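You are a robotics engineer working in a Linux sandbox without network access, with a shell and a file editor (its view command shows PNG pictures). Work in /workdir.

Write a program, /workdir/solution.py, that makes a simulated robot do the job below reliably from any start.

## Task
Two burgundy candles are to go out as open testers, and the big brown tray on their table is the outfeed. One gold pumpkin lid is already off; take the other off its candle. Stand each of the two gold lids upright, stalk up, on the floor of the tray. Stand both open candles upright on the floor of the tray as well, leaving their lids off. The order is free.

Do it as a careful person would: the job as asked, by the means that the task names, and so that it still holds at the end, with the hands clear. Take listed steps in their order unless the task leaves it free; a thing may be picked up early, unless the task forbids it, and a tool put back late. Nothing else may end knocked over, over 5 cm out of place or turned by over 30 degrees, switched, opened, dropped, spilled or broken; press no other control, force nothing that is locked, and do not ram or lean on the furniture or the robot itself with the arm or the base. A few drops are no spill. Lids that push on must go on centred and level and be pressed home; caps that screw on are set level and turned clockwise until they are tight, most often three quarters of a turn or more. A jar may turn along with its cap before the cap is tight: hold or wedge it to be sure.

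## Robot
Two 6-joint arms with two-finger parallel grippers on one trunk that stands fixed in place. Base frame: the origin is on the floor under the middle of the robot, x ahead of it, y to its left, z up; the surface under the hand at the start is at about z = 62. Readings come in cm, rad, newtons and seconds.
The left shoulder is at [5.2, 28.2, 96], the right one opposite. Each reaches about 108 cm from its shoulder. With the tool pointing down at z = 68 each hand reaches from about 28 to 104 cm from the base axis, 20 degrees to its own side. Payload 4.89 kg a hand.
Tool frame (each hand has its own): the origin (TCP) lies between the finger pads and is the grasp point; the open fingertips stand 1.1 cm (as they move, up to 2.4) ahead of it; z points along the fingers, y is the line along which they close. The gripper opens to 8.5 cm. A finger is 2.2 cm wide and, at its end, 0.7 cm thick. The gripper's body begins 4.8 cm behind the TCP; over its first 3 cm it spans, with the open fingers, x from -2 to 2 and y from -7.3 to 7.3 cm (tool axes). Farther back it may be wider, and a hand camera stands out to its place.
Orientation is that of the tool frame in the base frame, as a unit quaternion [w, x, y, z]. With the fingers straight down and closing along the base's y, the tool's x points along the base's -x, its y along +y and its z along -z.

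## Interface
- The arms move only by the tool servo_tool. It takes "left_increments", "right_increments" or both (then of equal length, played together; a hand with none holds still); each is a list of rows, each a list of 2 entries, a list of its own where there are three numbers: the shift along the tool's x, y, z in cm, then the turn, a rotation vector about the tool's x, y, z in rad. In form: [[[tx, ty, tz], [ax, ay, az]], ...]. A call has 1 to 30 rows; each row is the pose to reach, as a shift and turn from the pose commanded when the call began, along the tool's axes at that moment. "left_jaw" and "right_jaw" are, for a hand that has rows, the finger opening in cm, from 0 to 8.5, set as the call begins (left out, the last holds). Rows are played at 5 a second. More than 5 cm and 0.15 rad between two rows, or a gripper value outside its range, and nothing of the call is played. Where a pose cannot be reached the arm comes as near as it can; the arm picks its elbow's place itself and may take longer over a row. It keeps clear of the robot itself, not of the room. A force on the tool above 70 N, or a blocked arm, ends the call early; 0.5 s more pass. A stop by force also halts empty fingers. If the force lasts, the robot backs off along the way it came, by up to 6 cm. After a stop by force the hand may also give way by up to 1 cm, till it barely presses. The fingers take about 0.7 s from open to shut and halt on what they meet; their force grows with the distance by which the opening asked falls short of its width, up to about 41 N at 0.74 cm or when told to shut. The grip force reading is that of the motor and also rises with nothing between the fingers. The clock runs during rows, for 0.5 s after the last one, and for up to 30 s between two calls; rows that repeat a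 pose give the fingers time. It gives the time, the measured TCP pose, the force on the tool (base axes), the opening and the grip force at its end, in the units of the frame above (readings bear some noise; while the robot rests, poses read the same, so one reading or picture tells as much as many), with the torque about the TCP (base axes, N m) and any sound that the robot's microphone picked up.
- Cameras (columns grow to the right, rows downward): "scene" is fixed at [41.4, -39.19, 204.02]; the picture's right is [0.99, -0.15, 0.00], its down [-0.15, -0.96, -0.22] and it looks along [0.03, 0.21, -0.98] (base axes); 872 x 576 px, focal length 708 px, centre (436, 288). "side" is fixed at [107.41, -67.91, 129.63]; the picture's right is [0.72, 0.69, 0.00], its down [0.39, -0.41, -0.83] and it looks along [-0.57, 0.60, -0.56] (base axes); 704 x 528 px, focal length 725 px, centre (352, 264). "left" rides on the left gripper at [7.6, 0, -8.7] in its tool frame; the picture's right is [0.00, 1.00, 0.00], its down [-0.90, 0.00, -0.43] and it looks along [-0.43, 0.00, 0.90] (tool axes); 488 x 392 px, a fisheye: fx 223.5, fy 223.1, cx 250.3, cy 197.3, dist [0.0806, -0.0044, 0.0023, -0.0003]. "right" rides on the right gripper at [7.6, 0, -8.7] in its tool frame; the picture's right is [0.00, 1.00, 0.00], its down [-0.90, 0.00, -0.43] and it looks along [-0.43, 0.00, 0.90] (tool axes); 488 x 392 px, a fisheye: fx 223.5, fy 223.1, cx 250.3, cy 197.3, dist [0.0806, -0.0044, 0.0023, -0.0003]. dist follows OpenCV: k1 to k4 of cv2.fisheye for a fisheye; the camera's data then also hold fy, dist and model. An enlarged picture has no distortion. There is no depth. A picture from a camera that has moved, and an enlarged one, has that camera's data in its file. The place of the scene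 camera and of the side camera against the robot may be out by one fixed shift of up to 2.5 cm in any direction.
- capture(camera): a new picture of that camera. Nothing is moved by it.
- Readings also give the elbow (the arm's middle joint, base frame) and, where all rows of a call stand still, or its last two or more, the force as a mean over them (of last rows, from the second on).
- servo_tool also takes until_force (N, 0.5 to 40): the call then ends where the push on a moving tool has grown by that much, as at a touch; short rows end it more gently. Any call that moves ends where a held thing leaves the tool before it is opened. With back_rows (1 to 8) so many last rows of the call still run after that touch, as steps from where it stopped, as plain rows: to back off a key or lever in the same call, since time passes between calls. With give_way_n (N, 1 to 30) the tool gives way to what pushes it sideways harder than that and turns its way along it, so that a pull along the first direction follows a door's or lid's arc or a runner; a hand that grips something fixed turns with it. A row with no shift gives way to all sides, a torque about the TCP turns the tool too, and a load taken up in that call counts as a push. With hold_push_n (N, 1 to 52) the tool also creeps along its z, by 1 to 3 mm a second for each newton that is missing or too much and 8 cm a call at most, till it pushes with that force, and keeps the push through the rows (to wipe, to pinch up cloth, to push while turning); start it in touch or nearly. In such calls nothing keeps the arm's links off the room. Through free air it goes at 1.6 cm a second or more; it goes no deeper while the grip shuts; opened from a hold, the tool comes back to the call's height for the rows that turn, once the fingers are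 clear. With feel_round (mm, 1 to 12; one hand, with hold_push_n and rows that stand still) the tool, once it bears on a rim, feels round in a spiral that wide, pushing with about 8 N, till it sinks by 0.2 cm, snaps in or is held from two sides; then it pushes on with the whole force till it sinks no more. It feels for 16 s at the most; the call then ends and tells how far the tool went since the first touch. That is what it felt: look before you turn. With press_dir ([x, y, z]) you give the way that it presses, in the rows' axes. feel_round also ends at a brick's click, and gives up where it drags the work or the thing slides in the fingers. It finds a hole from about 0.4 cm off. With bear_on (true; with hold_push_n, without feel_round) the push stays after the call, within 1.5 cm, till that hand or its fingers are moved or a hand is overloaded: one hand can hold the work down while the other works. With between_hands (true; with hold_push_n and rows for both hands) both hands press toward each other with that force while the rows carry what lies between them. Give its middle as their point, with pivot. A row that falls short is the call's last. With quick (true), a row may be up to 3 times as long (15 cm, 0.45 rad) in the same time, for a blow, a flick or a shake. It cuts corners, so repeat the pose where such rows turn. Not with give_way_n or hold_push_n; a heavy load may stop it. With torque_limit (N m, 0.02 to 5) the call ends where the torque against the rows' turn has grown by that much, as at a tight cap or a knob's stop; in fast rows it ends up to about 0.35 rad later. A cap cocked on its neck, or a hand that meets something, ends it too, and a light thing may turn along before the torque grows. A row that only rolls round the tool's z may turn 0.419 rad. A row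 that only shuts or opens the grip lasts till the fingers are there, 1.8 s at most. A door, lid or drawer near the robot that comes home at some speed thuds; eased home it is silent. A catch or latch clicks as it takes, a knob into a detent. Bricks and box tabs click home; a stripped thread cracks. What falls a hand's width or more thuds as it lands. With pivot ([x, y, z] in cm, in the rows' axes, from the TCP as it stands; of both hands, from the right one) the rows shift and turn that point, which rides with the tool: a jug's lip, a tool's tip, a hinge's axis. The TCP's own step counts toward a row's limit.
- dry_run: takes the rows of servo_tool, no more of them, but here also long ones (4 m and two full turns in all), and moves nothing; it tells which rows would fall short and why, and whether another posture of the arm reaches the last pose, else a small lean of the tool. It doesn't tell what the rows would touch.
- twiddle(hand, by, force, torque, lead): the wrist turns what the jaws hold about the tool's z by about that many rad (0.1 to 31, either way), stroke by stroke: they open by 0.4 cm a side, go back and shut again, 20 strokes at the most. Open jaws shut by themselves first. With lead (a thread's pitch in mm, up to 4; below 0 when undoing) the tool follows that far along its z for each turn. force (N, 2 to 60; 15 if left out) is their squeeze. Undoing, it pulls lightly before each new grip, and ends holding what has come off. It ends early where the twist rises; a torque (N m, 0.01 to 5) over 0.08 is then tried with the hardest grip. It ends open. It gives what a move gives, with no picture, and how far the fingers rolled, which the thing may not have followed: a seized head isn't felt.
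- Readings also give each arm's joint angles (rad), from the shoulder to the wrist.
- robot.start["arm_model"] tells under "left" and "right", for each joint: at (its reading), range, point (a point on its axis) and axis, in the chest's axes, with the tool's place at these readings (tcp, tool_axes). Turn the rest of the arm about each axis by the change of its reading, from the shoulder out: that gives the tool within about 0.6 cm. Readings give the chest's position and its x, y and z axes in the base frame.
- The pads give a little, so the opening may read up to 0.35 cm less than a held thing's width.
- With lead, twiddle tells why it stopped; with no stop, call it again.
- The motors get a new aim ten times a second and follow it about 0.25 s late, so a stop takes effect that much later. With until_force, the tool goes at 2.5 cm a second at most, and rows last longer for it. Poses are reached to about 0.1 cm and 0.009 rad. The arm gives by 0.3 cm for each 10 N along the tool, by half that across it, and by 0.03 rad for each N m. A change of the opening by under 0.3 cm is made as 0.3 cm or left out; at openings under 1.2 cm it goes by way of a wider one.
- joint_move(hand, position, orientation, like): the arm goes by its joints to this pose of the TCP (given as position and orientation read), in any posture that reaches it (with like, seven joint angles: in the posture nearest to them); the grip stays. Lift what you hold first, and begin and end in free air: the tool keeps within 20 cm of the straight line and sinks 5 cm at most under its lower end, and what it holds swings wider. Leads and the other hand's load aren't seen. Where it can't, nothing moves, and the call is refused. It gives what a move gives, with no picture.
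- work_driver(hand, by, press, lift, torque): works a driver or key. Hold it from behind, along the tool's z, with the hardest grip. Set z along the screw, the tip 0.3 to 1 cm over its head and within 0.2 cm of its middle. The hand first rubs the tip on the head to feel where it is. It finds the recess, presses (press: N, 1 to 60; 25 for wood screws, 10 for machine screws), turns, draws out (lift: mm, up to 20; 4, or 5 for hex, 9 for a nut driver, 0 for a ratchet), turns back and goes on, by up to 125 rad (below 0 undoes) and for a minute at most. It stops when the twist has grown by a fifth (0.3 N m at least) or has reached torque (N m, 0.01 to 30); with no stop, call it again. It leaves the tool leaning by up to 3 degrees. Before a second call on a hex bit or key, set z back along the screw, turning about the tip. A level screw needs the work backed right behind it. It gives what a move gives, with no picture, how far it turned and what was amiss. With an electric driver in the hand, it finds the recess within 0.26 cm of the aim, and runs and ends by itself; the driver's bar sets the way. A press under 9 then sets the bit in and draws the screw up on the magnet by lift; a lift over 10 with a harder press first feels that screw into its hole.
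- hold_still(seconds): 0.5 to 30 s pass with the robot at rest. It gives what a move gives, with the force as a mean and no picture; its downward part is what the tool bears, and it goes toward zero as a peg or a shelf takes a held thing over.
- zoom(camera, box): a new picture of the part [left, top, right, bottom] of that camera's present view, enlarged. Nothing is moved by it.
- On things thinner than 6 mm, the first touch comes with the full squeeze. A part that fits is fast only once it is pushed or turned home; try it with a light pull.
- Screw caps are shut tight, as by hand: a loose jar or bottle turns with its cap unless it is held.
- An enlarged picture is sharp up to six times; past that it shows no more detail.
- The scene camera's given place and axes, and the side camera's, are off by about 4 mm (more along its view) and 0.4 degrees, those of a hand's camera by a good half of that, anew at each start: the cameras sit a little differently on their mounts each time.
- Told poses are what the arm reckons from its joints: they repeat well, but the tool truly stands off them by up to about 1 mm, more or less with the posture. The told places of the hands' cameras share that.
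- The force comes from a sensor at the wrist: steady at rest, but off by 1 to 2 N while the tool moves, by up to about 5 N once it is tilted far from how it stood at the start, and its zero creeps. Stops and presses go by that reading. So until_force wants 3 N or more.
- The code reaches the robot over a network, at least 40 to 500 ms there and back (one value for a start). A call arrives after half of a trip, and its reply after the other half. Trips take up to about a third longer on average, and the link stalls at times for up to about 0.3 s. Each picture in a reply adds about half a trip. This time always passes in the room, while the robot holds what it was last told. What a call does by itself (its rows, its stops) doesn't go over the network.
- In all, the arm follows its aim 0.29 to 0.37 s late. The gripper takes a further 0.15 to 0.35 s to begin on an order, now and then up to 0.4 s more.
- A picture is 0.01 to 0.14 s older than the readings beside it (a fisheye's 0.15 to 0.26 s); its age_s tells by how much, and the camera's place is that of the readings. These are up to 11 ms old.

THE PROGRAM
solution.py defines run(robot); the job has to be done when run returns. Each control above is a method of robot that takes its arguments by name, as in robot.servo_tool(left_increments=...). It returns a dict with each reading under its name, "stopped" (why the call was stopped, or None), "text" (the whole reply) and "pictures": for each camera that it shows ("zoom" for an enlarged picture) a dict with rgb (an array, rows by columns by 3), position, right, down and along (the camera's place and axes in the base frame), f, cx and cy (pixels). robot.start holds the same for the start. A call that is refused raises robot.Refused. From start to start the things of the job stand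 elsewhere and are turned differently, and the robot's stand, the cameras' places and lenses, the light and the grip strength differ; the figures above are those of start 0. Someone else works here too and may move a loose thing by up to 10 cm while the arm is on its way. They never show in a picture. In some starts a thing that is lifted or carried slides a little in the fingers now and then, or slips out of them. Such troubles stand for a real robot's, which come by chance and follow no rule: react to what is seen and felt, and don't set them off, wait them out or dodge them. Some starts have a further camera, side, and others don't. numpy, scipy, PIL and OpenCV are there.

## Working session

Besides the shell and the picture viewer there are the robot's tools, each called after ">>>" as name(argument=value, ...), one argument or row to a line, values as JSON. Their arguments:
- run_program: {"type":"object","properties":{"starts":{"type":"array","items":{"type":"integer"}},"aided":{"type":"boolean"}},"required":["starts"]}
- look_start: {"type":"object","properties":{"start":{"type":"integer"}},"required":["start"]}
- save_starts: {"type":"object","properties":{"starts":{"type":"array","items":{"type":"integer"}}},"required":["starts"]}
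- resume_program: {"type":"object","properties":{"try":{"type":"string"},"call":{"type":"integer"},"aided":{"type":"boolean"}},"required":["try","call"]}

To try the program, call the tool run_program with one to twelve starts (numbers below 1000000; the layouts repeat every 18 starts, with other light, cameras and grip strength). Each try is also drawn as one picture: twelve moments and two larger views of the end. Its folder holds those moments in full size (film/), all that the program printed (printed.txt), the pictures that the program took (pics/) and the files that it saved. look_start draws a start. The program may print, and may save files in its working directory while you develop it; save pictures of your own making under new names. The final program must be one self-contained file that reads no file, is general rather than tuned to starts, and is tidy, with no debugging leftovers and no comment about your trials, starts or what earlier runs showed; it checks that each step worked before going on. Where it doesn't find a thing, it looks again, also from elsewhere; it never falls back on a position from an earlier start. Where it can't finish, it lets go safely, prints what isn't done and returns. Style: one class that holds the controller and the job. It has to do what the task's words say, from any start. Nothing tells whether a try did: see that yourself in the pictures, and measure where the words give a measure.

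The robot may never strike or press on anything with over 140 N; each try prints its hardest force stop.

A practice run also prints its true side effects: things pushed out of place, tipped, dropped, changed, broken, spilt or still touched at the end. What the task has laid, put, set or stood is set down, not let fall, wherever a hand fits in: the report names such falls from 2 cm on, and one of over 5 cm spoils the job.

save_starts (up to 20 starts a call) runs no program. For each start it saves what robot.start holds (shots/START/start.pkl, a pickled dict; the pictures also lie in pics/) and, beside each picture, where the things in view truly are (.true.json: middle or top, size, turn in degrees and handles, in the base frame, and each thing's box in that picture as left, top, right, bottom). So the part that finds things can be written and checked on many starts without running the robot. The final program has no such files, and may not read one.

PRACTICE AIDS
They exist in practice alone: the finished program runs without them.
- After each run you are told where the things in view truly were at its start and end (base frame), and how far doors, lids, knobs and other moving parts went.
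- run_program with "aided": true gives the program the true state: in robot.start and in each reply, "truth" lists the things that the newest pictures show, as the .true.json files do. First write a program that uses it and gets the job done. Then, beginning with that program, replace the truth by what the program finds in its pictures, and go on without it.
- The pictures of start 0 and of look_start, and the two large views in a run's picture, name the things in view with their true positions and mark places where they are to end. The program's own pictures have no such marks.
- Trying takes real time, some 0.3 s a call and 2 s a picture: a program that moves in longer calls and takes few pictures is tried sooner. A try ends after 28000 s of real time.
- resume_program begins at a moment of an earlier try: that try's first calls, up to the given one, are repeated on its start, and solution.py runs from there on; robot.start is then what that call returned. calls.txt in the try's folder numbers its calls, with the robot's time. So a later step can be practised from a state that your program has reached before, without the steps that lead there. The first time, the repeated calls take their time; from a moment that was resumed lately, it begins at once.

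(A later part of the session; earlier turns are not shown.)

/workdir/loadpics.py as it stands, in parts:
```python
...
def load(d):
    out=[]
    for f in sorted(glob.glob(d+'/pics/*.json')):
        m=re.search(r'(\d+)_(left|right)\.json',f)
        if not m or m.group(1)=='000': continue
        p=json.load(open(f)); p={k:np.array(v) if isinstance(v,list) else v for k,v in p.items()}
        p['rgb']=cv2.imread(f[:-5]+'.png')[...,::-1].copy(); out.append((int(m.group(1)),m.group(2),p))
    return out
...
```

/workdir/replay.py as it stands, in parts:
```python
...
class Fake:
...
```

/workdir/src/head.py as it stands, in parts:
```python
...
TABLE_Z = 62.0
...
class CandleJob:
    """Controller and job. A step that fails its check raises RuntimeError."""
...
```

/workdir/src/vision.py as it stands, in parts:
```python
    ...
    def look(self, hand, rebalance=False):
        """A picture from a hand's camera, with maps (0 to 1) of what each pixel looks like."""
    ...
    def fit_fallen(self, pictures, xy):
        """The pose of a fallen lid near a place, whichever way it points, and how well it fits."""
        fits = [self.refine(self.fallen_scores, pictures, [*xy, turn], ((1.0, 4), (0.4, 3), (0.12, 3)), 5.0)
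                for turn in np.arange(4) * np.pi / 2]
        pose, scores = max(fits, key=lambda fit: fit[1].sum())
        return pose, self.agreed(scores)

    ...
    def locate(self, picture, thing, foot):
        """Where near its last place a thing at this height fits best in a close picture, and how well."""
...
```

```bash
cd /workdir && cat src/motion.py src/plan.py; cat build.sh ed.py loadpics.py ratios.py replay.py
```

```text
    # ------------------------------------------------------------------ motion

    @staticmethod
    def attitude(yaw, pitch=0.0, roll=0.0):
        """Fingers down, turned by yaw; pitch leans the fingertips away from the camera."""
        angles = np.stack(np.broadcast_arrays(yaw, np.pi - pitch, roll), axis=-1)
        return Rotation.from_euler("ZYX", angles)

    @staticmethod
    def arm_base(hand):
        return np.array([ARM_BASE[0], SIDES[hand] * ARM_BASE[1]])

    def pose(self, hand):
        w, x, y, z = self.state[hand + "_orientation"]
        return np.array(self.state[hand + "_position"], float), Rotation.from_quat([x, y, z, w])

    def height(self, hand):
        return self.state[hand + "_position"][2]

    def path(self, hand, position, rotation, shares):
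        """Poses along a straight line that bends outward where it nears the arm's base."""
        start, start_rotation = self.pose(hand)
        base = self.arm_base(hand)
        points = start + np.outer(shares, position - start)
        nearest = min(38.0, np.linalg.norm(start[:2] - base), np.linalg.norm(position[:2] - base))
        radii = np.linalg.norm(points[:, :2] - base, axis=1, keepdims=True)
        points[:, :2] = base + (points[:, :2] - base) * np.maximum(1.0, nearest / radii)
        begin, end = (self.angles_of(r) for r in (start_rotation, rotation))
        return points, self.attitude(*(begin + np.outer(shares, end - begin)).T)

    @staticmethod
    def angles_of(rotation):
        """Yaw, pitch and roll as attitude() takes them."""
        yaw, pitch, roll = (rotation * Rotation.from_euler("y", -np.pi)).as_euler("ZYX")
        return np.array([yaw, -pitch, -roll])

    def play(self, paths, jaw=None, **options):
        """Send poses to the arms; tell whether they were all played."""
        count = len(next(iter(paths.values()))[0])
        for first in range(0, count, 30):
            call = dict(options)
            for hand, (points, rotations) in paths.items():
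                start, start_rotation = self.pose(hand)
                shifts = start_rotation.inv().apply(points[first:first + 30] - start)
                turns = (start_rotation.inv() * rotations[first:first + 30]).as_rotvec()
                call[hand + "_increments"] = np.stack([shifts, turns], axis=1).tolist()
                if jaw is not None:
                    call[hand + "_jaw"] = jaw
            self.state = self.robot.servo_tool(**call)
            if self.state["stopped"]:
                return False
        return True

    def move(self, goals, step=4.0, jaw=None):
        """Ease hands through free air to their goals, {hand: (position, rotation)}."""
        rows = 0.0
        for hand, goal in goals.items():
            points, rotations = self.path(hand, *goal, np.linspace(0, 1, 21))
            rows = max(rows, 20 * np.linalg.norm(np.diff(points, axis=0), axis=1).max() / step,
                       20 * (rotations[:-1].inv() * rotations[1:]).magnitude().max() / 0.11)
        if rows < 0.03 and jaw is None:
            return
        shares = np.linspace(0, 1, max(3, int(np.ceil(1.5 * rows))) + 1)[1:]
        shares = shares ** 2 * (3 - 2 * shares)
        if not self.play({h: self.path(h, *goal, shares) for h, goal in goals.items()}, jaw):
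            raise RuntimeError(f"a move was stopped ({self.state['stopped']})")
        for hand, (position, _) in goals.items():
            if np.linalg.norm(self.pose(hand)[0] - position) > 1.0:
                raise RuntimeError(f"the {hand} hand did not reach its goal")

    def move_to_height(self, hand, z, step=3.0):
        position, rotation = self.pose(hand)
        self.move({hand: (np.append(position[:2], z), rotation)}, step)

    def feel_down(self, hand, position, rotation, step, force=4.0):
        """Creep toward a pose; tell whether the hand was stopped on the way."""
        rows = max(2, int(np.ceil(np.linalg.norm(position - self.pose(hand)[0]) / step)))
        path = self.path(hand, position, rotation, np.linspace(0, 1, rows + 1)[1:])
        return not self.play({hand: path}, until_force=force)

    def set_jaw(self, hand, opening):
        still = [[[0, 0, 0], [0, 0, 0]]] * 4
        self.state = self.robot.servo_tool(**{hand + "_increments": still, hand + "_jaw": opening})

    def take_station(self, station, hands):
        """Bring empty hands to their places of a station, with the fingers out of the view."""
        goals = {hand: (np.array(station[hand]), self.attitude(0.0, STATION_PITCH)) for hand in hands
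                 if np.linalg.norm(self.pose(hand)[0] - station[hand]) > 1.0}
        if goals:
            self.move(goals, jaw=FULL_JAW)

    # ---------------------------------------------------------------- planning

    @staticmethod
    def to_tray(tray, xy):
        """Points of the base frame in the frame of a tray (x, y, yaw)."""
        c, s = np.cos(tray[2]), np.sin(tray[2])
        return (np.asarray(xy) - tray[:2]) @ np.array([[c, -s], [s, c]])

    @staticmethod
    def from_tray(tray, uv):
        c, s = np.cos(tray[2]), np.sin(tray[2])
        return np.asarray(uv) @ np.array([[c, s], [-s, c]]) + tray[:2]

    def in_tray(self, xy):
        return np.abs(self.to_tray(self.tray, xy)).max() < TRAY_HALF - TRAY_WALL

    def to_wall(self, xy):
        """Level distance from the tray's wall, on either side of it."""
        off_middle = np.abs(self.to_tray(self.tray, xy)).max(axis=-1)
        return np.abs(off_middle - TRAY_HALF + TRAY_WALL / 2) - TRAY_WALL / 2

    def ground(self, xy):
        return TABLE_Z + TRAY_FLOOR * self.in_tray(xy)

    @staticmethod
    def rests_on(upper, lower):
        return upper.foot > lower.foot + 4.0 and np.linalg.norm(upper.xy - lower.xy) < 1.5 * RADIUS

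    def attempts_at(self, kind, xy):
        """The grips with which a thing of this kind was already gone for at this place."""
        return [past.grip for past in self.attempts
                if past.kind == kind and np.linalg.norm(past.xy - xy) < 3.0]

    def tool_pose(self, kind, xy, foot, side, yaw, pitch, roll=0.0):
        """TCP pose that pinches a thing; side is that of the tool's y on which the pinch lies."""
        outward, upward = KINDS[kind].pinch
        rotation = self.attitude(yaw, pitch, roll)
        if kind == FALLEN:
            offset = rotation.apply([0.0, side * outward, -upward]) + FALLEN_Z * UP
        else:
            offset = side * outward * self.attitude(yaw).apply([0.0, 1.0, 0.0]) - 1.3 * rotation.apply(UP)
            offset[..., 2] = upward - TIP_AHEAD * (1 - np.cos(pitch)) + FINGER_HALF * np.sin(pitch)
        offset[..., :2] += xy
        offset[..., 2] += foot
        return offset, rotation

    def arm_strain(self, hand, positions, rotations, yaws):
        """Cost of tool poses for an arm; infinite where it cannot take them with ease."""
        axes = rotations.apply(UP)
        wrists = positions - TOOL_LENGTH * axes
        out = wrists[:, :2] - self.arm_base(hand)
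        radius = np.maximum(np.linalg.norm(out, axis=1), WRIST_OFFSET)
        heading = np.arctan2(out[:, 1], out[:, 0]) + SIDES[hand] * np.arcsin(WRIST_OFFSET / radius)
        lean = np.arctan2(axes[:, 0] * np.cos(heading) + axes[:, 1] * np.sin(heading), -axes[:, 2])
        stretch = np.hypot(np.sqrt(radius ** 2 - WRIST_OFFSET ** 2) - WRIST_LINK * np.cos(lean),
                           wrists[:, 2] - WRIST_LINK * np.sin(lean) - SHOULDER_Z)
        twist = np.abs(yaws - heading)
        cost = 0.5 * np.maximum(stretch - 76, 0) + 0.2 * np.maximum(40 - radius, 0) + 0.5 * twist
        return np.where((stretch < MAX_STRETCH) & (radius > MIN_RADIUS) & (twist < 2.4), cost, np.inf)

    def crowding(self, positions, rotations, thing):
        """Cost of how near a hand that handles this thing comes to all else."""
        centres = HAND_SPHERES[:, :3] + np.outer(FINGER_SPREAD, [0.0, KINDS[thing.kind].jaw, 0.0])
        centres = positions[:, None] + np.einsum("nij,kj->nki", rotations.as_matrix(), centres)
        flat, z = centres[..., :2], centres[..., 2]
        solids = [(self.to_wall(flat), WALL_Z)]
        for other in self.things:
            if other is not thing:
                to_axis = np.linalg.norm(flat - other.xy, axis=-1)
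                solids.append((to_axis - 1.0, other.foot + KINDS[other.kind].height))
                solids.append((to_axis - RADIUS, other.foot + KINDS[other.kind].body_height))
        gaps = [np.hypot(np.maximum(beside, 0), np.maximum(z - top, 0)) for beside, top in solids]
        # Furniture may stand close behind the farthest thing on the table.
        far_x = max([self.tray[0] + TRAY_HALF] + [other.xy[0] + 11.0 for other in self.things])
        gaps += [far_x - flat[..., 0], flat[..., 0] - TRUNK_X]
        gap = (np.min(gaps, axis=0) - HAND_SPHERES[:, 3]).min(axis=1)
        return np.where(gap > 0.6, 2.0 * np.maximum(2.5 - gap, 0), np.inf)

    def pinch_costs(self, hand, thing, xy, foot, side, yaw, pitch, roll):
        """Costs of pinch poses, each with the way up from it to the travelling height."""
        positions, rotations = self.tool_pose(thing.kind, xy, foot, side, yaw, pitch, roll)
        raised = positions * [1, 1, 0] + UP * TRAVEL_Z
        return (self.crowding(positions, rotations, thing) + 0.5 * np.abs(yaw)
                + np.maximum(self.arm_strain(hand, positions, rotations, yaw),
                             self.arm_strain(hand, raised, rotations, yaw)))

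    def grips(self, thing, xy=None):
        """The best way to pick a thing for each hand, side and pitch of the pinch."""
        spec = KINDS[thing.kind]
        xy, foot = (thing.xy, thing.foot) if xy is None else (xy, TABLE_Z)
        found = []
        for hand, side, pitch in product(SIDES, spec.sides, np.radians(spec.pitches)):
            yaws = YAWS
            if thing.kind == FALLEN:
                yaws = [(thing.heading - side * np.pi / 2 + np.pi) % (2 * np.pi) - np.pi]
            yaws, rolls = (a.ravel() for a in np.meshgrid(yaws, side * np.radians(spec.rolls)))
            costs = self.pinch_costs(hand, thing, xy, foot, side, yaws, pitch, rolls)
            costs += spec.roll_cost * np.abs(rolls - rolls[0]) + spec.pitch_cost * abs(pitch)
            for past in self.attempts_at(thing.kind, xy):
                costs += (past.hand == hand) * (0.5 + 2.0 * (np.abs(yaws - past.yaw) < 0.3))
            best = costs.argmin()
            if np.isfinite(costs[best]):
                found.append(SimpleNamespace(
                    hand=hand, side=side, pitch=pitch, yaw=yaws[best], roll=rolls[best],
                    landing_roll=side * np.radians(spec.landing_roll), cost=costs[best]))
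        return found

    def landing(self, grip, thing, spots, spot_costs):
        """The best of some spots at which to set down a thing in this grip."""
        index, yaws = (a.ravel() for a in np.meshgrid(np.arange(len(spots)), YAWS))
        feet = np.array([self.ground(spot) for spot in spots])[index]
        costs = spot_costs[index] + 0.2 * np.abs(yaws - grip.yaw) + self.pinch_costs(
            grip.hand, thing, spots[index], feet, grip.side, yaws, grip.pitch, grip.landing_roll)
        best = costs.argmin()
        return SimpleNamespace(grip=grip, xy=spots[index[best]], foot=feet[best], yaw=yaws[best],
                               roll=grip.landing_roll, quarter=None, cost=grip.cost + costs[best])

    def tray_spots(self, thing, quarter):
        """Spots in a quarter (sign, sign) of the tray, with a cost that is infinite if taken."""
        uv = np.array([(u, v) for u in (7.0, 8.0, 10.0) for v in (7.0, 8.0, 10.0)])
        spots = self.from_tray(self.tray, uv * quarter)
        costs = (0.5 * np.abs(uv - 8.0).sum(axis=1)
                 + KINDS[thing.kind].carry_cost * np.linalg.norm(spots - thing.xy, axis=1))
        return spots, np.where(self.room(spots, thing) > 1.8, costs, np.inf)

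    def room(self, spots, thing):
        """Gap between this thing, were it at these spots, and the nearest other one."""
        gaps = [np.linalg.norm(spots - other.xy, axis=1) - 2 * RADIUS
                for other in self.things if other is not thing]
        return np.min(gaps, axis=0, initial=np.inf)

    def best_landing(self, grips, thing, spots, costs):
        plans = [self.landing(grip, thing, spots, costs) for grip in grips if len(spots)]
        return min((p for p in plans if np.isfinite(p.cost)), key=lambda p: p.cost, default=None)

    def into_tray(self, thing, grips, quarter):
        plan = self.best_landing(grips, thing, *self.tray_spots(thing, quarter))
        if plan:
            plan.quarter = quarter
        return plan

    def bare_spots(self, thing):
        """Spots of the table with room for a thing, and a cost that favours those in easy reach."""
        spots = self.table_spots
        room = np.minimum(self.room(spots, thing), self.to_wall(spots) - RADIUS)
        costs = 0.1 * np.linalg.norm(spots - SHARED_REACH, axis=1) + np.maximum(10.0 - room, 0)
        return spots[room > 4.0], costs[room > 4.0]

    def by_way_of_table(self, thing, grips, quarter):
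        """A first leg to a bare spot of the table from which the quarter can be reached."""
        spots, costs = self.bare_spots(thing)
        costs[np.linalg.norm(spots - thing.xy, axis=1) < 5.0] = np.inf
        for _ in range(4):
            plan = self.best_landing(grips, thing, spots, costs)
            if plan is None:
                break
            last = self.into_tray(thing, self.grips(thing, plan.xy), quarter)
            if last:
                plan.cost += last.cost + 15.0
                return plan
            costs[np.linalg.norm(spots - plan.xy, axis=1) < 8.0] = np.inf
        return None

    def best_way(self, thing, grips, quarter):
        """The plan that brings a thing nearer to a quarter of the tray, or None."""
        if np.isinf(self.tray_spots(thing, quarter)[1]).all():
            return None
        plans = [self.into_tray(thing, grips, quarter)]
        if plans[0] is None or plans[0].cost > 20.0:
            plans.append(self.by_way_of_table(thing, grips, quarter))
        return min(filter(None, plans), key=lambda p: p.cost, default=None)

    def next_transfer(self):
        """Share out the free quarters and give the first thing to move, with its plan."""
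        waiting = [t for t in self.things
                   if not t.settled and len(self.attempts_at(t.kind, t.xy)) < MAX_ATTEMPTS]
        for thing in [t for t in waiting if t.kind == FALLEN]:
            plan = self.best_landing(self.grips(thing), thing, *self.bare_spots(thing))
            if plan:
                return thing, plan
        waiting = sorted((t for t in waiting if t.kind != FALLEN),
                         key=lambda t: (not self.in_tray(t.xy), -round(t.foot), t.kind != "lid"))
        plans = []
        for thing in waiting:
            grips = self.grips(thing)
            plans.append([self.best_way(thing, grips, quarter) for quarter in QUARTERS])
        share = min(permutations(range(len(QUARTERS)), len(waiting)),
                    key=lambda s: sum(row[q].cost if row[q] else 1000.0 for row, q in zip(plans, s)))
        for thing, row, q in zip(waiting, plans, share):
            if row[q] and not any(self.rests_on(other, thing) for other in self.things):
                return thing, row[q]
        return None, None
#!/bin/bash
cd /workdir; cat src/{head,motion,vision,plan,job}.py src/${1:-tail}.py > solution.py; python3 -m pyflakes solution.py 2>/dev/null; python3 -c "import ast;ast.parse(open('solution.py').read())"; wc -l solution.py
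def sub(f, a, b):
    f='/workdir/src/'+f+'.py'
    s=open(f).read(); assert s.count(a)==1,(f,a,s.count(a)); open(f,'w').write(s.replace(a,b))
import json,os,re
from replay import *
def load(d):
    out=[]
    for f in sorted(glob.glob(d+'/pics/*.json')):
        m=re.search(r'(\d+)_(left|right)\.json',f)
        if not m or m.group(1)=='000': continue
        p=json.load(open(f)); p={k:np.array(v) if isinstance(v,list) else v for k,v in p.items()}
        p['rgb']=cv2.imread(f[:-5]+'.png')[...,::-1].copy(); out.append((int(m.group(1)),m.group(2),p))
    return out
def surveys(d):
    fk=Fake(); j=CandleJob(fk); groups=[]; close=[]
    L=load(d)
    for i,(n,cam,p) in enumerate(L):
        hi=p['position'][2]>120
        pair=hi and ((cam=='left' and i+1<len(L) and L[i+1][2]['position'][2]>120 and L[i+1][0]==n+1 and L[i+1][1]=='right') or (cam=='right' and L[i-1][1]=='left' and L[i-1][0]==n-1 and L[i-1][2]['position'][2]>120))
        fk.pic=p; q=j.look(cam,pair); q['n']=n
        if pair:
            if cam=='left' and abs(p['position'][1]-38)<2: groups.append([])
            groups[-1].append(q)
        elif not hi: close.append(q)
    return j,groups,close
if __name__=='__main__':
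    from cmpfit import cmp
    j,G,C=surveys('runs/016_start222'); t=dict(centre=[60.6,-48.8])
    for g in G:
        j.tray=j.find_tray(g)
        for k in range(2,len(g)+1,2):
            u,f=cmp(j,g[:k],t) if 0 else (None,None)
            c=np.array(t['centre']); grid=j.grid(c-20,c+20,0.5); near=np.linalg.norm(grid-c,axis=2)<9
            u=[(j.agreed([j.outline_scores(p,'lid',foot,grid,1.8) for p in g[:k]])*near).max() for foot in (TABLE_Z,RIM_Z,WALL_Z)]
            print(g[0]['n'],k,np.round(u,2),j.fit_fallen(g[:k],c),[(x.kind,x.xy.round().tolist(),x.foot) for x in j.find_things(g[:k]) if x.kind!='candle'])
    for p in C:
        if np.linalg.norm(p['position'][:2]-t['centre'])<16 and 20<p['n']<115:
            th=SimpleNamespace(kind='lid',xy=np.array(t['centre'])); j.things=[]
            print(p['n'],[round(j.locate(p,th,f)[1],2) for f in (62,RIM_Z,WALL_Z)],j.fit_fallen([p],th.xy))
from loadpics import *
def one(d):
    j,G,C=surveys(d); out=[]
    for g in G[:5]:
        j.tray=j.find_tray(g)
        for k in range(2,len(g)+1,2):
            grid=j.grid(*WORKSPACE,0.5)
            S=j.agreed([[j.outline_scores(p,'lid',foot,grid,1.8) for foot in (TABLE_Z,RIM_Z,WALL_Z)] for p in g[:k]]).max(axis=0)
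            for _ in range(3):
                if S.max()<0.27: break
                xy=grid[np.unravel_index(S.argmax(),S.shape)]; u=S.max(); S[np.linalg.norm(grid-xy,axis=2)<9.5]=0
                f=j.fit_fallen(g[:k],xy)[1]; out.append((round(float(f/u),2),round(float(u),2),round(float(f),2),d[5:],g[0]['n'],k,xy.round().tolist(),'T' if j.in_tray(xy) else ''))
    return out
if __name__=='__main__':
    from multiprocessing import Pool
    R=sorted(sum(Pool(2).map(one,sorted(glob.glob('runs/01[1-46]_*'))+['runs/007_start14']),[]))
    pickle.dump(R,open('my/ratios.pkl','wb'))
    print(len(R),np.histogram([r[0] for r in R],np.arange(0.5,2.6,0.1))[0])
    for r in R:
        if 1.15<r[0]<1.85: print(r)
"""Survey code on the survey pictures of earlier dev runs."""
import pickle,glob,sys,time
exec(''.join(open(f'src/{n}.py').read() for n in ['head','motion','vision','plan']))
np.set_printoptions(precision=2,suppress=True,linewidth=200)
class Fake:
    start={}
    def capture(s,camera): return {'pictures':{camera:s.pic}}
def one(f):
    R=pickle.load(open(f,'rb')); fk=Fake(); j=CandleJob(fk); out=[]
    groups=[]; last=-9
    for r in R:
        if r['tag']!='survey': continue
        if r['cam']=='left' and np.linalg.norm(np.array(r['state']['left_position'])-STATIONS[0]['left'])<2: groups.append([])
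        groups[-1].append(r)
    for g in groups:
        pics=[]; seen={}
        for r in g:
            fk.pic=r['pic']; pics.append(j.look(r['cam'],True))
            for t in r['truth'] or []: seen[(t['name'],tuple(np.round(t.get('centre',t.get('top')))))]=t
        T=[t for t in seen.values() if 'tray' not in t['name']]
        j.tray=j.find_tray(pics)
        if j.tray is None: out.append('NOTRAY'); continue
        tt=[t for t in seen.values() if t['name'].startswith('upper')]
        s=f"n{len(pics)} tray e{np.linalg.norm(j.tray[:2]-tt[0]['top'][:2]):.1f}" if tt else f"n{len(pics)}"
        th=j.find_things(pics)
        for t in th:
            c=[u for u in T if u['name'].split()[-1]==t.kind.split()[-1]]
            xy=t.xy+(2.5*np.array([np.cos(t.heading),np.sin(t.heading)]) if t.kind==FALLEN else 0)
            if not c: s+=f" {t.kind[0]}?"; continue
            u=min(c,key=lambda u:np.linalg.norm(np.array(u['centre'][:2])-xy)); e=np.linalg.norm(np.array(u['centre'][:2])-xy)
            bad=e>2.5 or (t.kind==FALLEN)!=(u['tilt']>100) or (t.kind!=FALLEN and abs(t.foot-u['foot_top_z'][0])>1)
            s+=f" {t.kind[0]}{e:.1f}"+('BAD' if bad else '')
        if len(th)!=4: s+=' MISSING'
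        out.append(s)
    return f.split('/')[1]+' '+' | '.join(out)
if __name__=='__main__':
    from multiprocessing import Pool
    for s in Pool(4).imap(one,sorted(sum([glob.glob(a+'/rec.pkl') for a in sys.argv[1:]],[]))): print(s)
```

```bash
cd /workdir && python3 loadpics.py 2>&1 | tail -40; python3 - <<'E'
import pickle
R=pickle.load(open('my/ratios.pkl','rb'))
for r in R:
    if r[0]>1.25: print(r)
print(len(R))
E
```

```text
3 2 [0.19 0.11 0.07] (array([ 55.68, -43.24,   2.81]), np.float32(0.19353157)) [('lid', [64.0, -8.0], np.float64(62.0)), ('lid', [53.0, -39.0], 69.8)]
24 2 [0.3  0.21 0.16] (array([ 62.6 , -47.8 ,   3.42]), np.float32(0.59315336)) [('lid', [64.0, -8.0], np.float64(62.0)), ('fallen lid', [63.0, -48.0], np.float64(62.0))]
24 4 [0.33 0.26 0.24] (array([ 62.72, -47.8 ,   3.45]), np.float32(0.65897405)) [('lid', [64.0, -8.0], np.float64(62.0)), ('lid', [62.0, -48.0], np.float64(62.0))]
24 6 [0.39 0.32 0.3 ] (array([ 62.84, -47.8 ,   3.47]), np.float32(0.68884027)) [('lid', [64.0, -8.0], np.float64(62.0)), ('lid', [62.0, -48.0], np.float64(62.0))]
75 2 [0.29 0.19 0.16] (array([ 62.72, -47.8 ,   3.49]), np.float32(0.6059461)) [('fallen lid', [63.0, -48.0], np.float64(62.0))]
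75 4 [0.33 0.25 0.25] (array([ 62.88, -47.8 ,   3.48]), np.float32(0.6924455)) [('lid', [40.0, -84.0], np.float64(62.4)), ('lid', [62.0, -48.0], np.float64(62.0))]
86 2 [0.29 0.21 0.16] (array([ 62.72, -47.8 ,   3.44]), np.float32(0.5987534)) [('fallen lid', [63.0, -48.0], np.float64(62.0))]
86 4 [0.33 0.25 0.24] (array([ 62.72, -47.8 ,   3.44]), np.float32(0.6491822)) [('lid', [40.0, -84.0], np.float64(62.4)), ('lid', [62.0, -48.0], np.float64(62.0))]
86 6 [0.33 0.25 0.24] (array([ 62.72, -47.8 ,   3.46]), np.float32(0.66223246)) [('lid', [40.0, -84.0], np.float64(62.4)), ('lid', [62.0, -48.0], np.float64(62.0))]
101 2 [0.29 0.2  0.16] (array([ 62.72, -47.92,   3.43]), np.float32(0.59883374)) [('fallen lid', [63.0, -48.0], np.float64(62.0))]
101 4 [0.33 0.25 0.25] (array([ 62.72, -47.8 ,   3.47]), np.float32(0.6725655)) [('lid', [40.0, -84.0], np.float64(62.4)), ('lid', [62.0, -48.0], np.float64(62.0))]
101 6 [0.33 0.25 0.25] (array([ 62.72, -47.8 ,   3.46]), np.float32(0.671847)) [('lid', [40.0, -84.0], np.float64(62.4)), ('lid', [62.0, -48.0], np.float64(62.0))]
162 2 [0.3  0.2  0.17] (array([ 62.72, -47.92,   3.41]), np.float32(0.6097908)) [('fallen lid', [63.0, -48.0], np.float64(62.0))]
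162 4 [0.33 0.25 0.23] (array([ 62.84, -47.8 ,   3.46]), np.float32(0.67764235)) [('lid', [40.0, -84.0], np.float64(62.4)), ('lid', [62.0, -48.0], np.float64(62.0))]
162 6 [0.33 0.25 0.23] (array([ 62.72, -47.8 ,   3.49]), np.float32(0.66417444)) [('lid', [40.0, -84.0], np.float64(62.4)), ('lid', [62.0, -48.0], np.float64(62.0))]
61 [np.float32(0.22), np.float32(0.17), np.float32(0.14)] (array([ 62.88, -48.08,   3.54]), np.float32(0.75794375))
73 [np.float32(0.2), np.float32(0.17), np.float32(0.13)] (array([ 63.  , -48.2 ,   3.49]), np.float32(0.6838367))
84 [np.float32(0.21), np.float32(0.17), np.float32(0.14)] (array([ 63.  , -48.2 ,   3.53]), np.float32(0.7986474))
98 [np.float32(0.23), np.float32(0.19), np.float32(0.15)] (array([ 63.  , -48.08,   3.54]), np.float32(0.6921611))
(1.27, 0.28, 0.36, '011_start45', 23, 6, [56.0, 20.0], '')
(1.27, 0.34, 0.43, '014_start123', 144, 2, [75.0, -34.0], 'T')
(1.28, 0.35, 0.45, '014_start118', 120, 2, [60.0, -35.0], 'T')
(1.28, 0.36, 0.46, '014_start124', 195, 2, [57.0, -31.0], 'T')
(1.29, 0.3, 0.38, '014_start124', 88, 2, [64.0, -16.0], 'T')
(1.29, 0.3, 0.39, '014_start122', 112, 2, [88.0, -30.0], 'T')
(1.29, 0.32, 0.41, '014_start117', 116, 2, [61.0, -29.0], 'T')
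(1.3, 0.33, 0.42, '013_start108', 114, 2, [53.0, -28.0], 'T')
(1.31, 0.32, 0.42, '013_start108', 143, 2, [53.0, -28.0], 'T')
(1.32, 0.33, 0.43, '013_start111', 116, 2, [58.0, -30.0], 'T')
(1.33, 0.35, 0.47, '013_start112', 79, 2, [78.0, -44.0], 'T')
(1.34, 0.3, 0.4, '013_start112', 119, 2, [58.0, -54.0], 'T')
(1.34, 0.3, 0.4, '014_start124', 55, 2, [65.0, -16.0], 'T')
(1.34, 0.36, 0.48, '013_start112', 226, 2, [78.0, -44.0], 'T')
(1.34, 0.41, 0.55, '016_start216', 2, 2, [66.0, 3.0], '')
(1.35, 0.33, 0.45, '012_start36', 118, 2, [53.0, -28.0], 'T')
(1.35, 0.34, 0.47, '014_start121', 113, 2, [60.0, -35.0], 'T')
(1.35, 0.35, 0.47, '012_start46', 136, 2, [60.0, -36.0], 'T')
(1.35, 0.35, 0.47, '013_start112', 194, 2, [78.0, -44.0], 'T')
(1.35, 0.39, 0.53, '012_start49', 2, 2, [74.0, 6.0], '')
(1.36, 0.34, 0.47, '013_start112', 119, 2, [78.0, -44.0], 'T')
(1.39, 0.28, 0.39, '011_start45', 23, 4, [56.0, 20.0], '')
(1.39, 0.34, 0.48, '014_start121', 113, 2, [77.0, -35.0], 'T')
(1.43, 0.33, 0.47, '016_start220', 146, 2, [62.0, -38.0], 'T')
(1.44, 0.35, 0.5, '014_start118', 120, 2, [46.0, -31.0], 'T')
(1.45, 0.29, 0.42, '014_start123', 144, 2, [59.0, -35.0], 'T')
(1.48, 0.45, 0.66, '011_start52', 87, 4, [72.0, -4.0], '')
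(1.52, 0.44, 0.68, '011_start52', 75, 4, [72.0, -4.0], '')
(1.53, 0.44, 0.67, '011_start52', 24, 4, [72.0, -4.0], '')
(1.56, 0.29, 0.45, '011_start52', 87, 4, [56.0, -22.0], 'T')
(1.59, 0.28, 0.45, '011_start52', 75, 4, [56.0, -22.0], 'T')
(1.71, 0.27, 0.47, '012_start37', 24, 4, [90.0, -14.0], '')
(1.74, 0.28, 0.48, '012_start37', 131, 6, [90.0, -14.0], '')
(1.76, 0.38, 0.67, '016_start222', 24, 6, [62.0, -48.0], '')
(1.79, 0.27, 0.49, '012_start37', 24, 6, [90.0, -14.0], '')
(1.85, 0.27, 0.51, '011_start52', 75, 2, [70.0, -0.0], '')
(1.87, 0.28, 0.52, '012_start37', 168, 4, [90.0, -14.0], '')
(1.87, 0.28, 0.52, '012_start37', 168, 6, [90.0, -14.0], '')
(1.92, 0.28, 0.53, '012_start37', 131, 4, [90.0, -14.0], '')
(1.97, 0.33, 0.65, '016_start222', 86, 4, [62.0, -48.0], '')
(1.98, 0.3, 0.59, '016_start222', 24, 2, [63.0, -49.0], '')
(2.0, 0.33, 0.66, '016_start222', 86, 6, [62.0, -48.0], '')
(2.01, 0.33, 0.66, '016_start222', 24, 4, [62.0, -48.0], '')
(2.03, 0.33, 0.67, '016_start222', 101, 4, [62.0, -48.0], '')
(2.03, 0.33, 0.67, '016_start222', 101, 6, [62.0, -48.0], '')
(2.05, 0.29, 0.59, '016_start222', 101, 2, [64.0, -48.0], '')
(2.08, 0.29, 0.59, '016_start222', 86, 2, [64.0, -48.0], '')
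(2.08, 0.29, 0.6, '016_start222', 75, 2, [64.0, -48.0], '')
(2.09, 0.29, 0.6, '011_start45', 23, 4, [68.0, -10.0], '')
(2.09, 0.33, 0.69, '016_start222', 75, 4, [62.0, -48.0], '')
(2.22, 0.27, 0.61, '012_start49', 23, 4, [74.0, -6.0], '')
(2.3, 0.28, 0.63, '012_start36', 23, 6, [69.0, -9.0], '')
(2.3, 0.29, 0.66, '011_start45', 23, 6, [68.0, -10.0], '')
(2.37, 0.27, 0.65, '012_start49', 23, 6, [74.0, -6.0], '')
(2.42, 0.31, 0.74, '011_start46', 22, 6, [58.0, 9.0], '')
(2.43, 0.31, 0.74, '011_start46', 22, 4, [58.0, 9.0], '')
(2.44, 0.29, 0.7, '012_start36', 118, 6, [66.0, -8.0], '')
(2.47, 0.3, 0.75, '011_start46', 69, 4, [58.0, 9.0], '')
(2.47, 0.3, 0.75, '011_start46', 69, 6, [58.0, 9.0], '')
(2.5, 0.31, 0.77, '011_start46', 190, 6, [58.0, 12.0], '')
(2.51, 0.3, 0.75, '011_start46', 152, 6, [58.0, 12.0], '')
(2.55, 0.3, 0.76, '011_start46', 190, 4, [58.0, 8.0], '')
(2.71, 0.28, 0.75, '011_start46', 152, 4, [58.0, 8.0], '')
291
```

```bash
cd /workdir && cat src/devtail.py src/exp_drop.py; ls runs | tr '\n' ' '; ls runs/*/rec.pkl | wc -l; nproc; free -g
```

```text
class Spy:
    def __init__(s, robot):
        s.r = robot; s.start = robot.start; s.Refused = robot.Refused; s.log = open("log.txt", "w"); s.job = None; s.n = 0; s.rec = []
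    def note(s, text):
        s.log.write("# " + text + "\n"); s.log.flush()
    def __getattr__(s, name):
        def f(**kw):
            import sys
            o = getattr(s.r, name)(**kw); s.n += 1
            frames = []; fr = sys._getframe(1)
            while fr and len(frames) < 6: frames.append(fr); fr = fr.f_back
            names = [fr.f_code.co_name for fr in frames]
            who = ">".join(n for n in names[::-1] if n not in ("run", "play", "work", "transfer", "<module>", "<listcomp>", "wrapped") and hasattr(CandleJob, n))
            if name == "capture":
                tag = "survey" if "survey" in names else "tray" if "tray_has_moved" in names else "sight " + frames[names.index("sight")].f_locals["thing"].kind if "sight" in names else "other"
                s.rec.append(dict(tag=tag, cam=kw["camera"], pic=o["pictures"][kw["camera"]], truth=o.get("truth"), n=s.n,
                                  state={k: v for k, v in s.job.state.items() if k not in ("pictures", "truth", "text", "arm_model")}))
            hs = [h for h in SIDES if h + "_increments" in kw] or ([s.job.load.hand] if s.job.load else [])
            line = f"{s.n} {name} {who}"
            if "time" in o:
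                line += f" t={o['time']}"
                for h in hs:
                    line += f" {h[0]}{o[h+'_position']} F{o.get(h+'_mean force', o[h+'_contact_force'])} w{o[h+'_width']} g{o[h+'_grasp_force']}"
                    near = [t for t in o.get("truth", []) if "tilt" in t and "tray" not in t["name"] and np.linalg.norm(np.array(t["centre"]) - o[h+"_position"]) < 12]
                    for t in near: line += f" <{t['name'][0]} d{(np.array(t['centre']) - o[h+'_position']).round(1).tolist()} tilt{t['tilt']}>"
                if o["stopped"]: line += " STOP " + o["stopped"][:90]
                if "heard" in o: line += " HEARD " + str(o["heard"])
            s.log.write(line + "\n"); s.log.flush()
            return o
        return f

def run(robot):
    import pickle
    spy = Spy(robot)
    job = CandleJob(spy); spy.job = job
    def wrap(name, show):
        inner = getattr(job, name)
        def wrapped(*a, **k):
            r = inner(*a, **k); spy.note(name + " " + show(r, *a)); return r
        setattr(job, name, wrapped)
    wrap("survey", lambda r, *a: f"tray {job.tray.round(2).tolist()} " + " ".join(f"{t.kind}{t.xy.round(1).tolist()}@{t.foot}{'S' * bool(t.settled)}" for t in job.things) + f" spots {len(job.table_spots)}")
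    wrap("locate", lambda r, p, t, foot: f"{t.kind}@{foot} {r[0].round(2).tolist()} fit {r[1]:.2f}")
    wrap("fit_tray", lambda r, *a: f"{r[0].round(2).tolist()} fit {r[1]:.2f}")
    wrap("fit_fallen", lambda r, p, g: f"{len(p)} pics {r[0].round(2).tolist()} fit {r[1]:.2f}")
    wrap("tray_has_moved", lambda r: str(r))
    wrap("next_transfer", lambda r: "none" if r[0] is None else f"{r[0].kind}{r[0].xy.round(1).tolist()} {r[1].grip.hand} side{r[1].grip.side} yaw{np.degrees(r[1].grip.yaw):.0f} pitch{np.degrees(r[1].grip.pitch):.0f} roll{np.degrees(r[1].grip.roll):.0f} -> {r[1].xy.round(1).tolist()} yaw{np.degrees(r[1].yaw):.0f} q{r[1].quarter} cost{r[1].cost:.0f}")
    try:
        if "prelude" in globals(): prelude(job, spy)
        job.run()
    finally:
        pickle.dump(spy.rec, open("rec.pkl", "wb"))


class Spy:
    def __init__(s, robot):
        s.r = robot; s.start = robot.start; s.Refused = robot.Refused; s.log = open("log.txt", "w"); s.job = None; s.n = 0; s.rec = []
    def note(s, text):
        s.log.write("# " + text + "\n"); s.log.flush()
    def __getattr__(s, name):
        def f(**kw):
            import sys
            o = getattr(s.r, name)(**kw); s.n += 1
            frames = []; fr = sys._getframe(1)
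            while fr and len(frames) < 6: frames.append(fr); fr = fr.f_back
            names = [fr.f_code.co_name for fr in frames]
            who = ">".join(n for n in names[::-1] if n not in ("run", "play", "work", "transfer", "<module>", "<listcomp>", "wrapped") and hasattr(CandleJob, n))
            if name == "capture":
                tag = "survey" if "survey" in names else "tray" if "tray_has_moved" in names else "sight " + frames[names.index("sight")].f_locals["thing"].kind if "sight" in names else "other"
                s.rec.append(dict(tag=tag, cam=kw["camera"], pic=o["pictures"][kw["camera"]], truth=o.get("truth"), n=s.n,
                                  state={k: v for k, v in s.job.state.items() if k not in ("pictures", "truth", "text", "arm_model")}))
            hs = [h for h in SIDES if h + "_increments" in kw] or ([s.job.load.hand] if s.job.load else [])
            line = f"{s.n} {name} {who}"
            if "time" in o:
                line += f" t={o['time']}"
                for h in hs:
                    line += f" {h[0]}{o[h+'_position']} F{o.get(h+'_mean force', o[h+'_contact_force'])} w{o[h+'_width']} g{o[h+'_grasp_force']}"
                    near = [t for t in o.get("truth", []) if "tilt" in t and "tray" not in t["name"] and np.linalg.norm(np.array(t["centre"]) - o[h+"_position"]) < 12]
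                    for t in near: line += f" <{t['name'][0]} d{(np.array(t['centre']) - o[h+'_position']).round(1).tolist()} tilt{t['tilt']}>"
                if o["stopped"]: line += " STOP " + o["stopped"][:90]
                if "heard" in o: line += " HEARD " + str(o["heard"])
            s.log.write(line + "\n"); s.log.flush()
            return o
        return f

def run(robot):
    import pickle
    spy = Spy(robot)
    job = CandleJob(spy); spy.job = job
    def wrap(name, show):
        inner = getattr(job, name)
        def wrapped(*a, **k):
            r = inner(*a, **k); spy.note(name + " " + show(r, *a)); return r
        setattr(job, name, wrapped)
    wrap("survey", lambda r, *a: f"tray {job.tray.round(2).tolist()} " + " ".join(f"{t.kind}{t.xy.round(1).tolist()}@{t.foot}{'S' * bool(t.settled)}" for t in job.things) + f" spots {len(job.table_spots)}")
    wrap("locate", lambda r, p, t, foot: f"{t.kind}@{foot} {r[0].round(2).tolist()} fit {r[1]:.2f}")
    wrap("fit_tray", lambda r, *a: f"{r[0].round(2).tolist()} fit {r[1]:.2f}")
    wrap("fit_fallen", lambda r, p, g: f"{len(p)} pics {r[0].round(2).tolist()} fit {r[1]:.2f}")
    wrap("tray_has_moved", lambda r: str(r))
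    wrap("next_transfer", lambda r: "none" if r[0] is None else f"{r[0].kind}{r[0].xy.round(1).tolist()} {r[1].grip.hand} side{r[1].grip.side} yaw{np.degrees(r[1].grip.yaw):.0f} pitch{np.degrees(r[1].grip.pitch):.0f} roll{np.degrees(r[1].grip.roll):.0f} -> {r[1].xy.round(1).tolist()} yaw{np.degrees(r[1].yaw):.0f} q{r[1].quarter} cost{r[1].cost:.0f}")
    try:
        if "prelude" in globals(): prelude(job, spy)
        job.run()
    finally:
        pickle.dump(spy.rec, open("rec.pkl", "wb"))


def prelude(job, robot):
    rng = np.random.default_rng(int(abs(robot.start["left_position"][0]) * 1000))
    job.survey(1)
    for k in range(3):
        lid = max([t for t in job.things if t.kind == "lid"], key=lambda t: t.foot)
        grip = min(job.grips(lid), key=lambda g: g.cost + 3 * (g.hand == "left"))
        if job.approach(lid, grip): break
    hand = grip.hand
    job.pick(lid, grip)
    to = job.tray[:2] - lid.xy; to /= np.linalg.norm(to)
    if lid.foot > 66 and rng.random() < 0.7:
        xy = lid.xy + to * rng.uniform(1.5, 8); what = "candle %.1f" % np.linalg.norm(xy - lid.xy)
    else:
        line = job.tray[:2] - to * np.arange(0, 40, 0.1)[:, None]
        d = rng.uniform(-4, 4)
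        xy = line[np.abs(np.abs(job.to_tray(job.tray, line)).max(axis=1) - 18.75 - d).argmin()]; what = "wall %.1f" % d
    job.carry(lid, SimpleNamespace(grip=grip, xy=xy, foot=62.0, yaw=grip.yaw, roll=0.0))
    pos, rot = job.pose(hand)
    job.play({hand: job.path(hand, pos + np.append(to, 0) * 6, rot, np.array([.33, .67, 1, 1, 1, 1, 1, 1]))}, jaw=3.0)
    job.load = None
    job.take_station(STATIONS[0], [hand])
    T = robot.capture(camera="scene").get("truth", [])
    print("DROP", what, "call", robot.n, [(t["centre"], t["tilt"], "tray" if job.in_tray(t["centre"][:2]) else "") for t in T if "lid" in t["name"]])
002_start0 003_start0 004_start5 005_start0 005_start11 005_start4 006_start1 006_start10 006_start12 006_start2 006_start3 006_start5 006_start6 006_start7 006_start8 006_start9 007_start13 007_start14 007_start15 007_start16 007_start17 007_start2 007_start5 008_start18 008_start19 008_start20 008_start21 008_start22 008_start23 008_start24 008_start25 008_start26 008_start27 008_start28 008_start29 009_start36 009_start37 009_start39 009_start41 009_start44 009_start45 009_start46 009_start49 009_start50 009_start52 010_start41 010_start45 010_start46 010_start52 011_start41 011_start45 011_start46 011_start52 012_start36 012_start37 012_start44 012_start46 012_start49 012_start50 013_start108 013_start109 013_start110 013_start111 013_start112 013_start113 013_start114 013_start115 013_start116 014_start117 014_start118 014_start119 014_start120 014_start121 014_start122 014_start123 014_start124 014_start125 015_start112 015_start124 016_start216 016_start217 016_start218 016_start219 016_start220 016_start221 016_start222 016_start223 016_start224 48
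2
               total        used        free      shared  buff/cache   available
Mem:               3           0           3           0           0           3
Swap:              0           0           0
```

```bash
cd /workdir && cat > closefit.py <<'E'
from replay import *
def one(f):
    R=pickle.load(open(f,'rb')); fk=Fake(); j=CandleJob(fk); out=[]
    for r in R:
        fk.pic=r['pic']
        if r['tag']=='survey': j.look(r['cam'],True); continue
        if 'lid' not in r['tag'] or not r['truth']: continue
        p=j.look(r['cam']); pos=np.array(r['state'][r['cam']+'_position'])
        L=[t for t in r['truth'] if t['name'].endswith('lid') and 'centre' in t]
        if not L: continue
        t=min(L,key=lambda t:np.linalg.norm(np.array(t['centre'][:2])-pos[:2]))
        if np.linalg.norm(np.array(t['centre'][:2])-pos[:2])>20: continue
        th=SimpleNamespace(kind='lid',xy=np.array(t['centre'][:2])); j.things=[]
        foot=t['foot_top_z'][0] if t['tilt']<20 else TABLE_Z
        u=j.locate(p,th,foot)[1]; fl=j.fit_fallen([p],th.xy)[1]
        out.append((round(float(fl-u),2),round(float(u),2),round(float(fl),2),t['tilt'],round(foot,1),round(float(pos[2])),r['tag'],f.split('/')[1],r['n']))
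    return out
if __name__=='__main__':
    from multiprocessing import Pool
    R=sorted(sum(Pool(2).map(one,sorted(glob.glob('runs/*/rec.pkl'))),[]))
    pickle.dump(R,open('my/closefit.pkl','wb'))
    up=[r for r in R if r[3]<20]; fa=[r for r in R if r[3]>=20]
    print(len(up),len(fa))
    for r in up[-10:]: print(r)
    print()
    for r in fa: print(r)
E
time python3 closefit.py
```

```text
multiprocessing.pool.RemoteTraceback: 
"""
Traceback (most recent call last):
  File "/workdir/closefit.py", line 16, in one
    out.append((round(float(fl-u),2),round(float(u),2),round(float(fl),2),t['tilt'],round(foot,1),round(float(pos[2])),r['tag'],f.split('/')[1],r['n']))
                                                                                                                                                ~^^^^^
KeyError: 'n'
"""

The above exception was the direct cause of the following exception:

Traceback (most recent call last):
  File "/workdir/closefit.py", line 20, in <module>
    R=sorted(sum(Pool(2).map(one,sorted(glob.glob('runs/*/rec.pkl'))),[]))
                 ~~~~~~~~~~~^^^^^^^^^^^^^^^^^^^^^^^^^^^^^^^^^^^^^^^^^
KeyError: 'n'

real	0m11.100s
user	0m20.064s
sys	0m1.520s
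```

```bash
cd /workdir && sed -i "s/r\['n'\]/r.get('n',0)/" closefit.py && time python3 closefit.py
```

```text
282 22
(0.12, 0.3, 0.42, 0, 62.4, 84, 'sight lid', '005_start4', 0)
(0.12, 0.35, 0.47, 0, 62.4, 84, 'sight lid', '006_start2', 0)
(0.12, 0.36, 0.48, 0, 62.4, 84, 'sight lid', '008_start27', 23)
(0.12, 0.4, 0.52, 0, 62.4, 84, 'sight lid', '012_start46', 61)
(0.13, 0.3, 0.43, 0, 62.4, 84, 'sight lid', '008_start22', 23)
(0.13, 0.34, 0.46, 0, 62.4, 84, 'sight lid', '015_start112', 23)
(0.13, 0.37, 0.5, 0, 62.4, 84, 'sight lid', '008_start20', 23)
(0.16, 0.3, 0.46, 0, 62.4, 84, 'sight lid', '006_start6', 0)
(0.17, 0.29, 0.47, 0, 62.4, 84, 'sight lid', '008_start24', 44)
(0.17, 0.31, 0.48, 0, 62.4, 84, 'sight lid', '008_start24', 23)

(0.28, 0.29, 0.57, 47, 62.0, 84, 'sight lid', '011_start52', 65)
(0.29, 0.29, 0.57, 47, 62.0, 84, 'sight lid', '011_start52', 47)
(0.3, 0.28, 0.58, 47, 62.0, 84, 'sight lid', '011_start52', 56)
(0.3, 0.28, 0.58, 47, 62.0, 84, 'sight lid', '011_start52', 74)
(0.33, 0.19, 0.52, 133, 62.0, 75, 'sight fallen lid', '012_start50', 37)
(0.39, 0.2, 0.59, 136, 62.0, 84, 'sight fallen lid', '012_start37', 32)
(0.46, 0.14, 0.59, 133, 62.0, 75, 'sight fallen lid', '012_start50', 31)
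(0.47, 0.07, 0.54, 133, 62.0, 84, 'sight fallen lid', '011_start46', 33)
(0.47, 0.13, 0.59, 133, 62.0, 84, 'sight fallen lid', '012_start50', 29)
(0.47, 0.17, 0.64, 130, 62.0, 75, 'sight fallen lid', '012_start49', 31)
(0.5, 0.18, 0.68, 133, 62.0, 84, 'sight fallen lid', '012_start50', 35)
(0.53, 0.13, 0.66, 133, 62.0, 75, 'sight fallen lid', '012_start50', 42)
(0.54, 0.14, 0.68, 130, 62.0, 75, 'sight fallen lid', '011_start45', 31)
(0.55, 0.13, 0.68, 133, 62.0, 75, 'sight fallen lid', '012_start50', 44)
(0.55, 0.19, 0.73, 130, 62.0, 84, 'sight fallen lid', '012_start49', 29)
(0.57, 0.07, 0.64, 133, 62.0, 84, 'sight fallen lid', '011_start46', 31)
(0.57, 0.15, 0.72, 136, 62.0, 84, 'sight fallen lid', '012_start37', 46)
(0.57, 0.16, 0.73, 136, 62.0, 84, 'sight fallen lid', '012_start37', 29)
(0.6, 0.05, 0.65, 133, 62.0, 84, 'sight fallen lid', '011_start46', 28)
(0.62, 0.17, 0.79, 130, 62.0, 84, 'sight fallen lid', '011_start45', 29)
(0.63, 0.08, 0.7, 133, 62.0, 84, 'sight fallen lid', '011_start46', 36)
(0.64, 0.15, 0.79, 133, 62.0, 84, 'sight fallen lid', '012_start50', 40)
real	0m17.058s
user	0m31.210s
sys	0m2.278s
```

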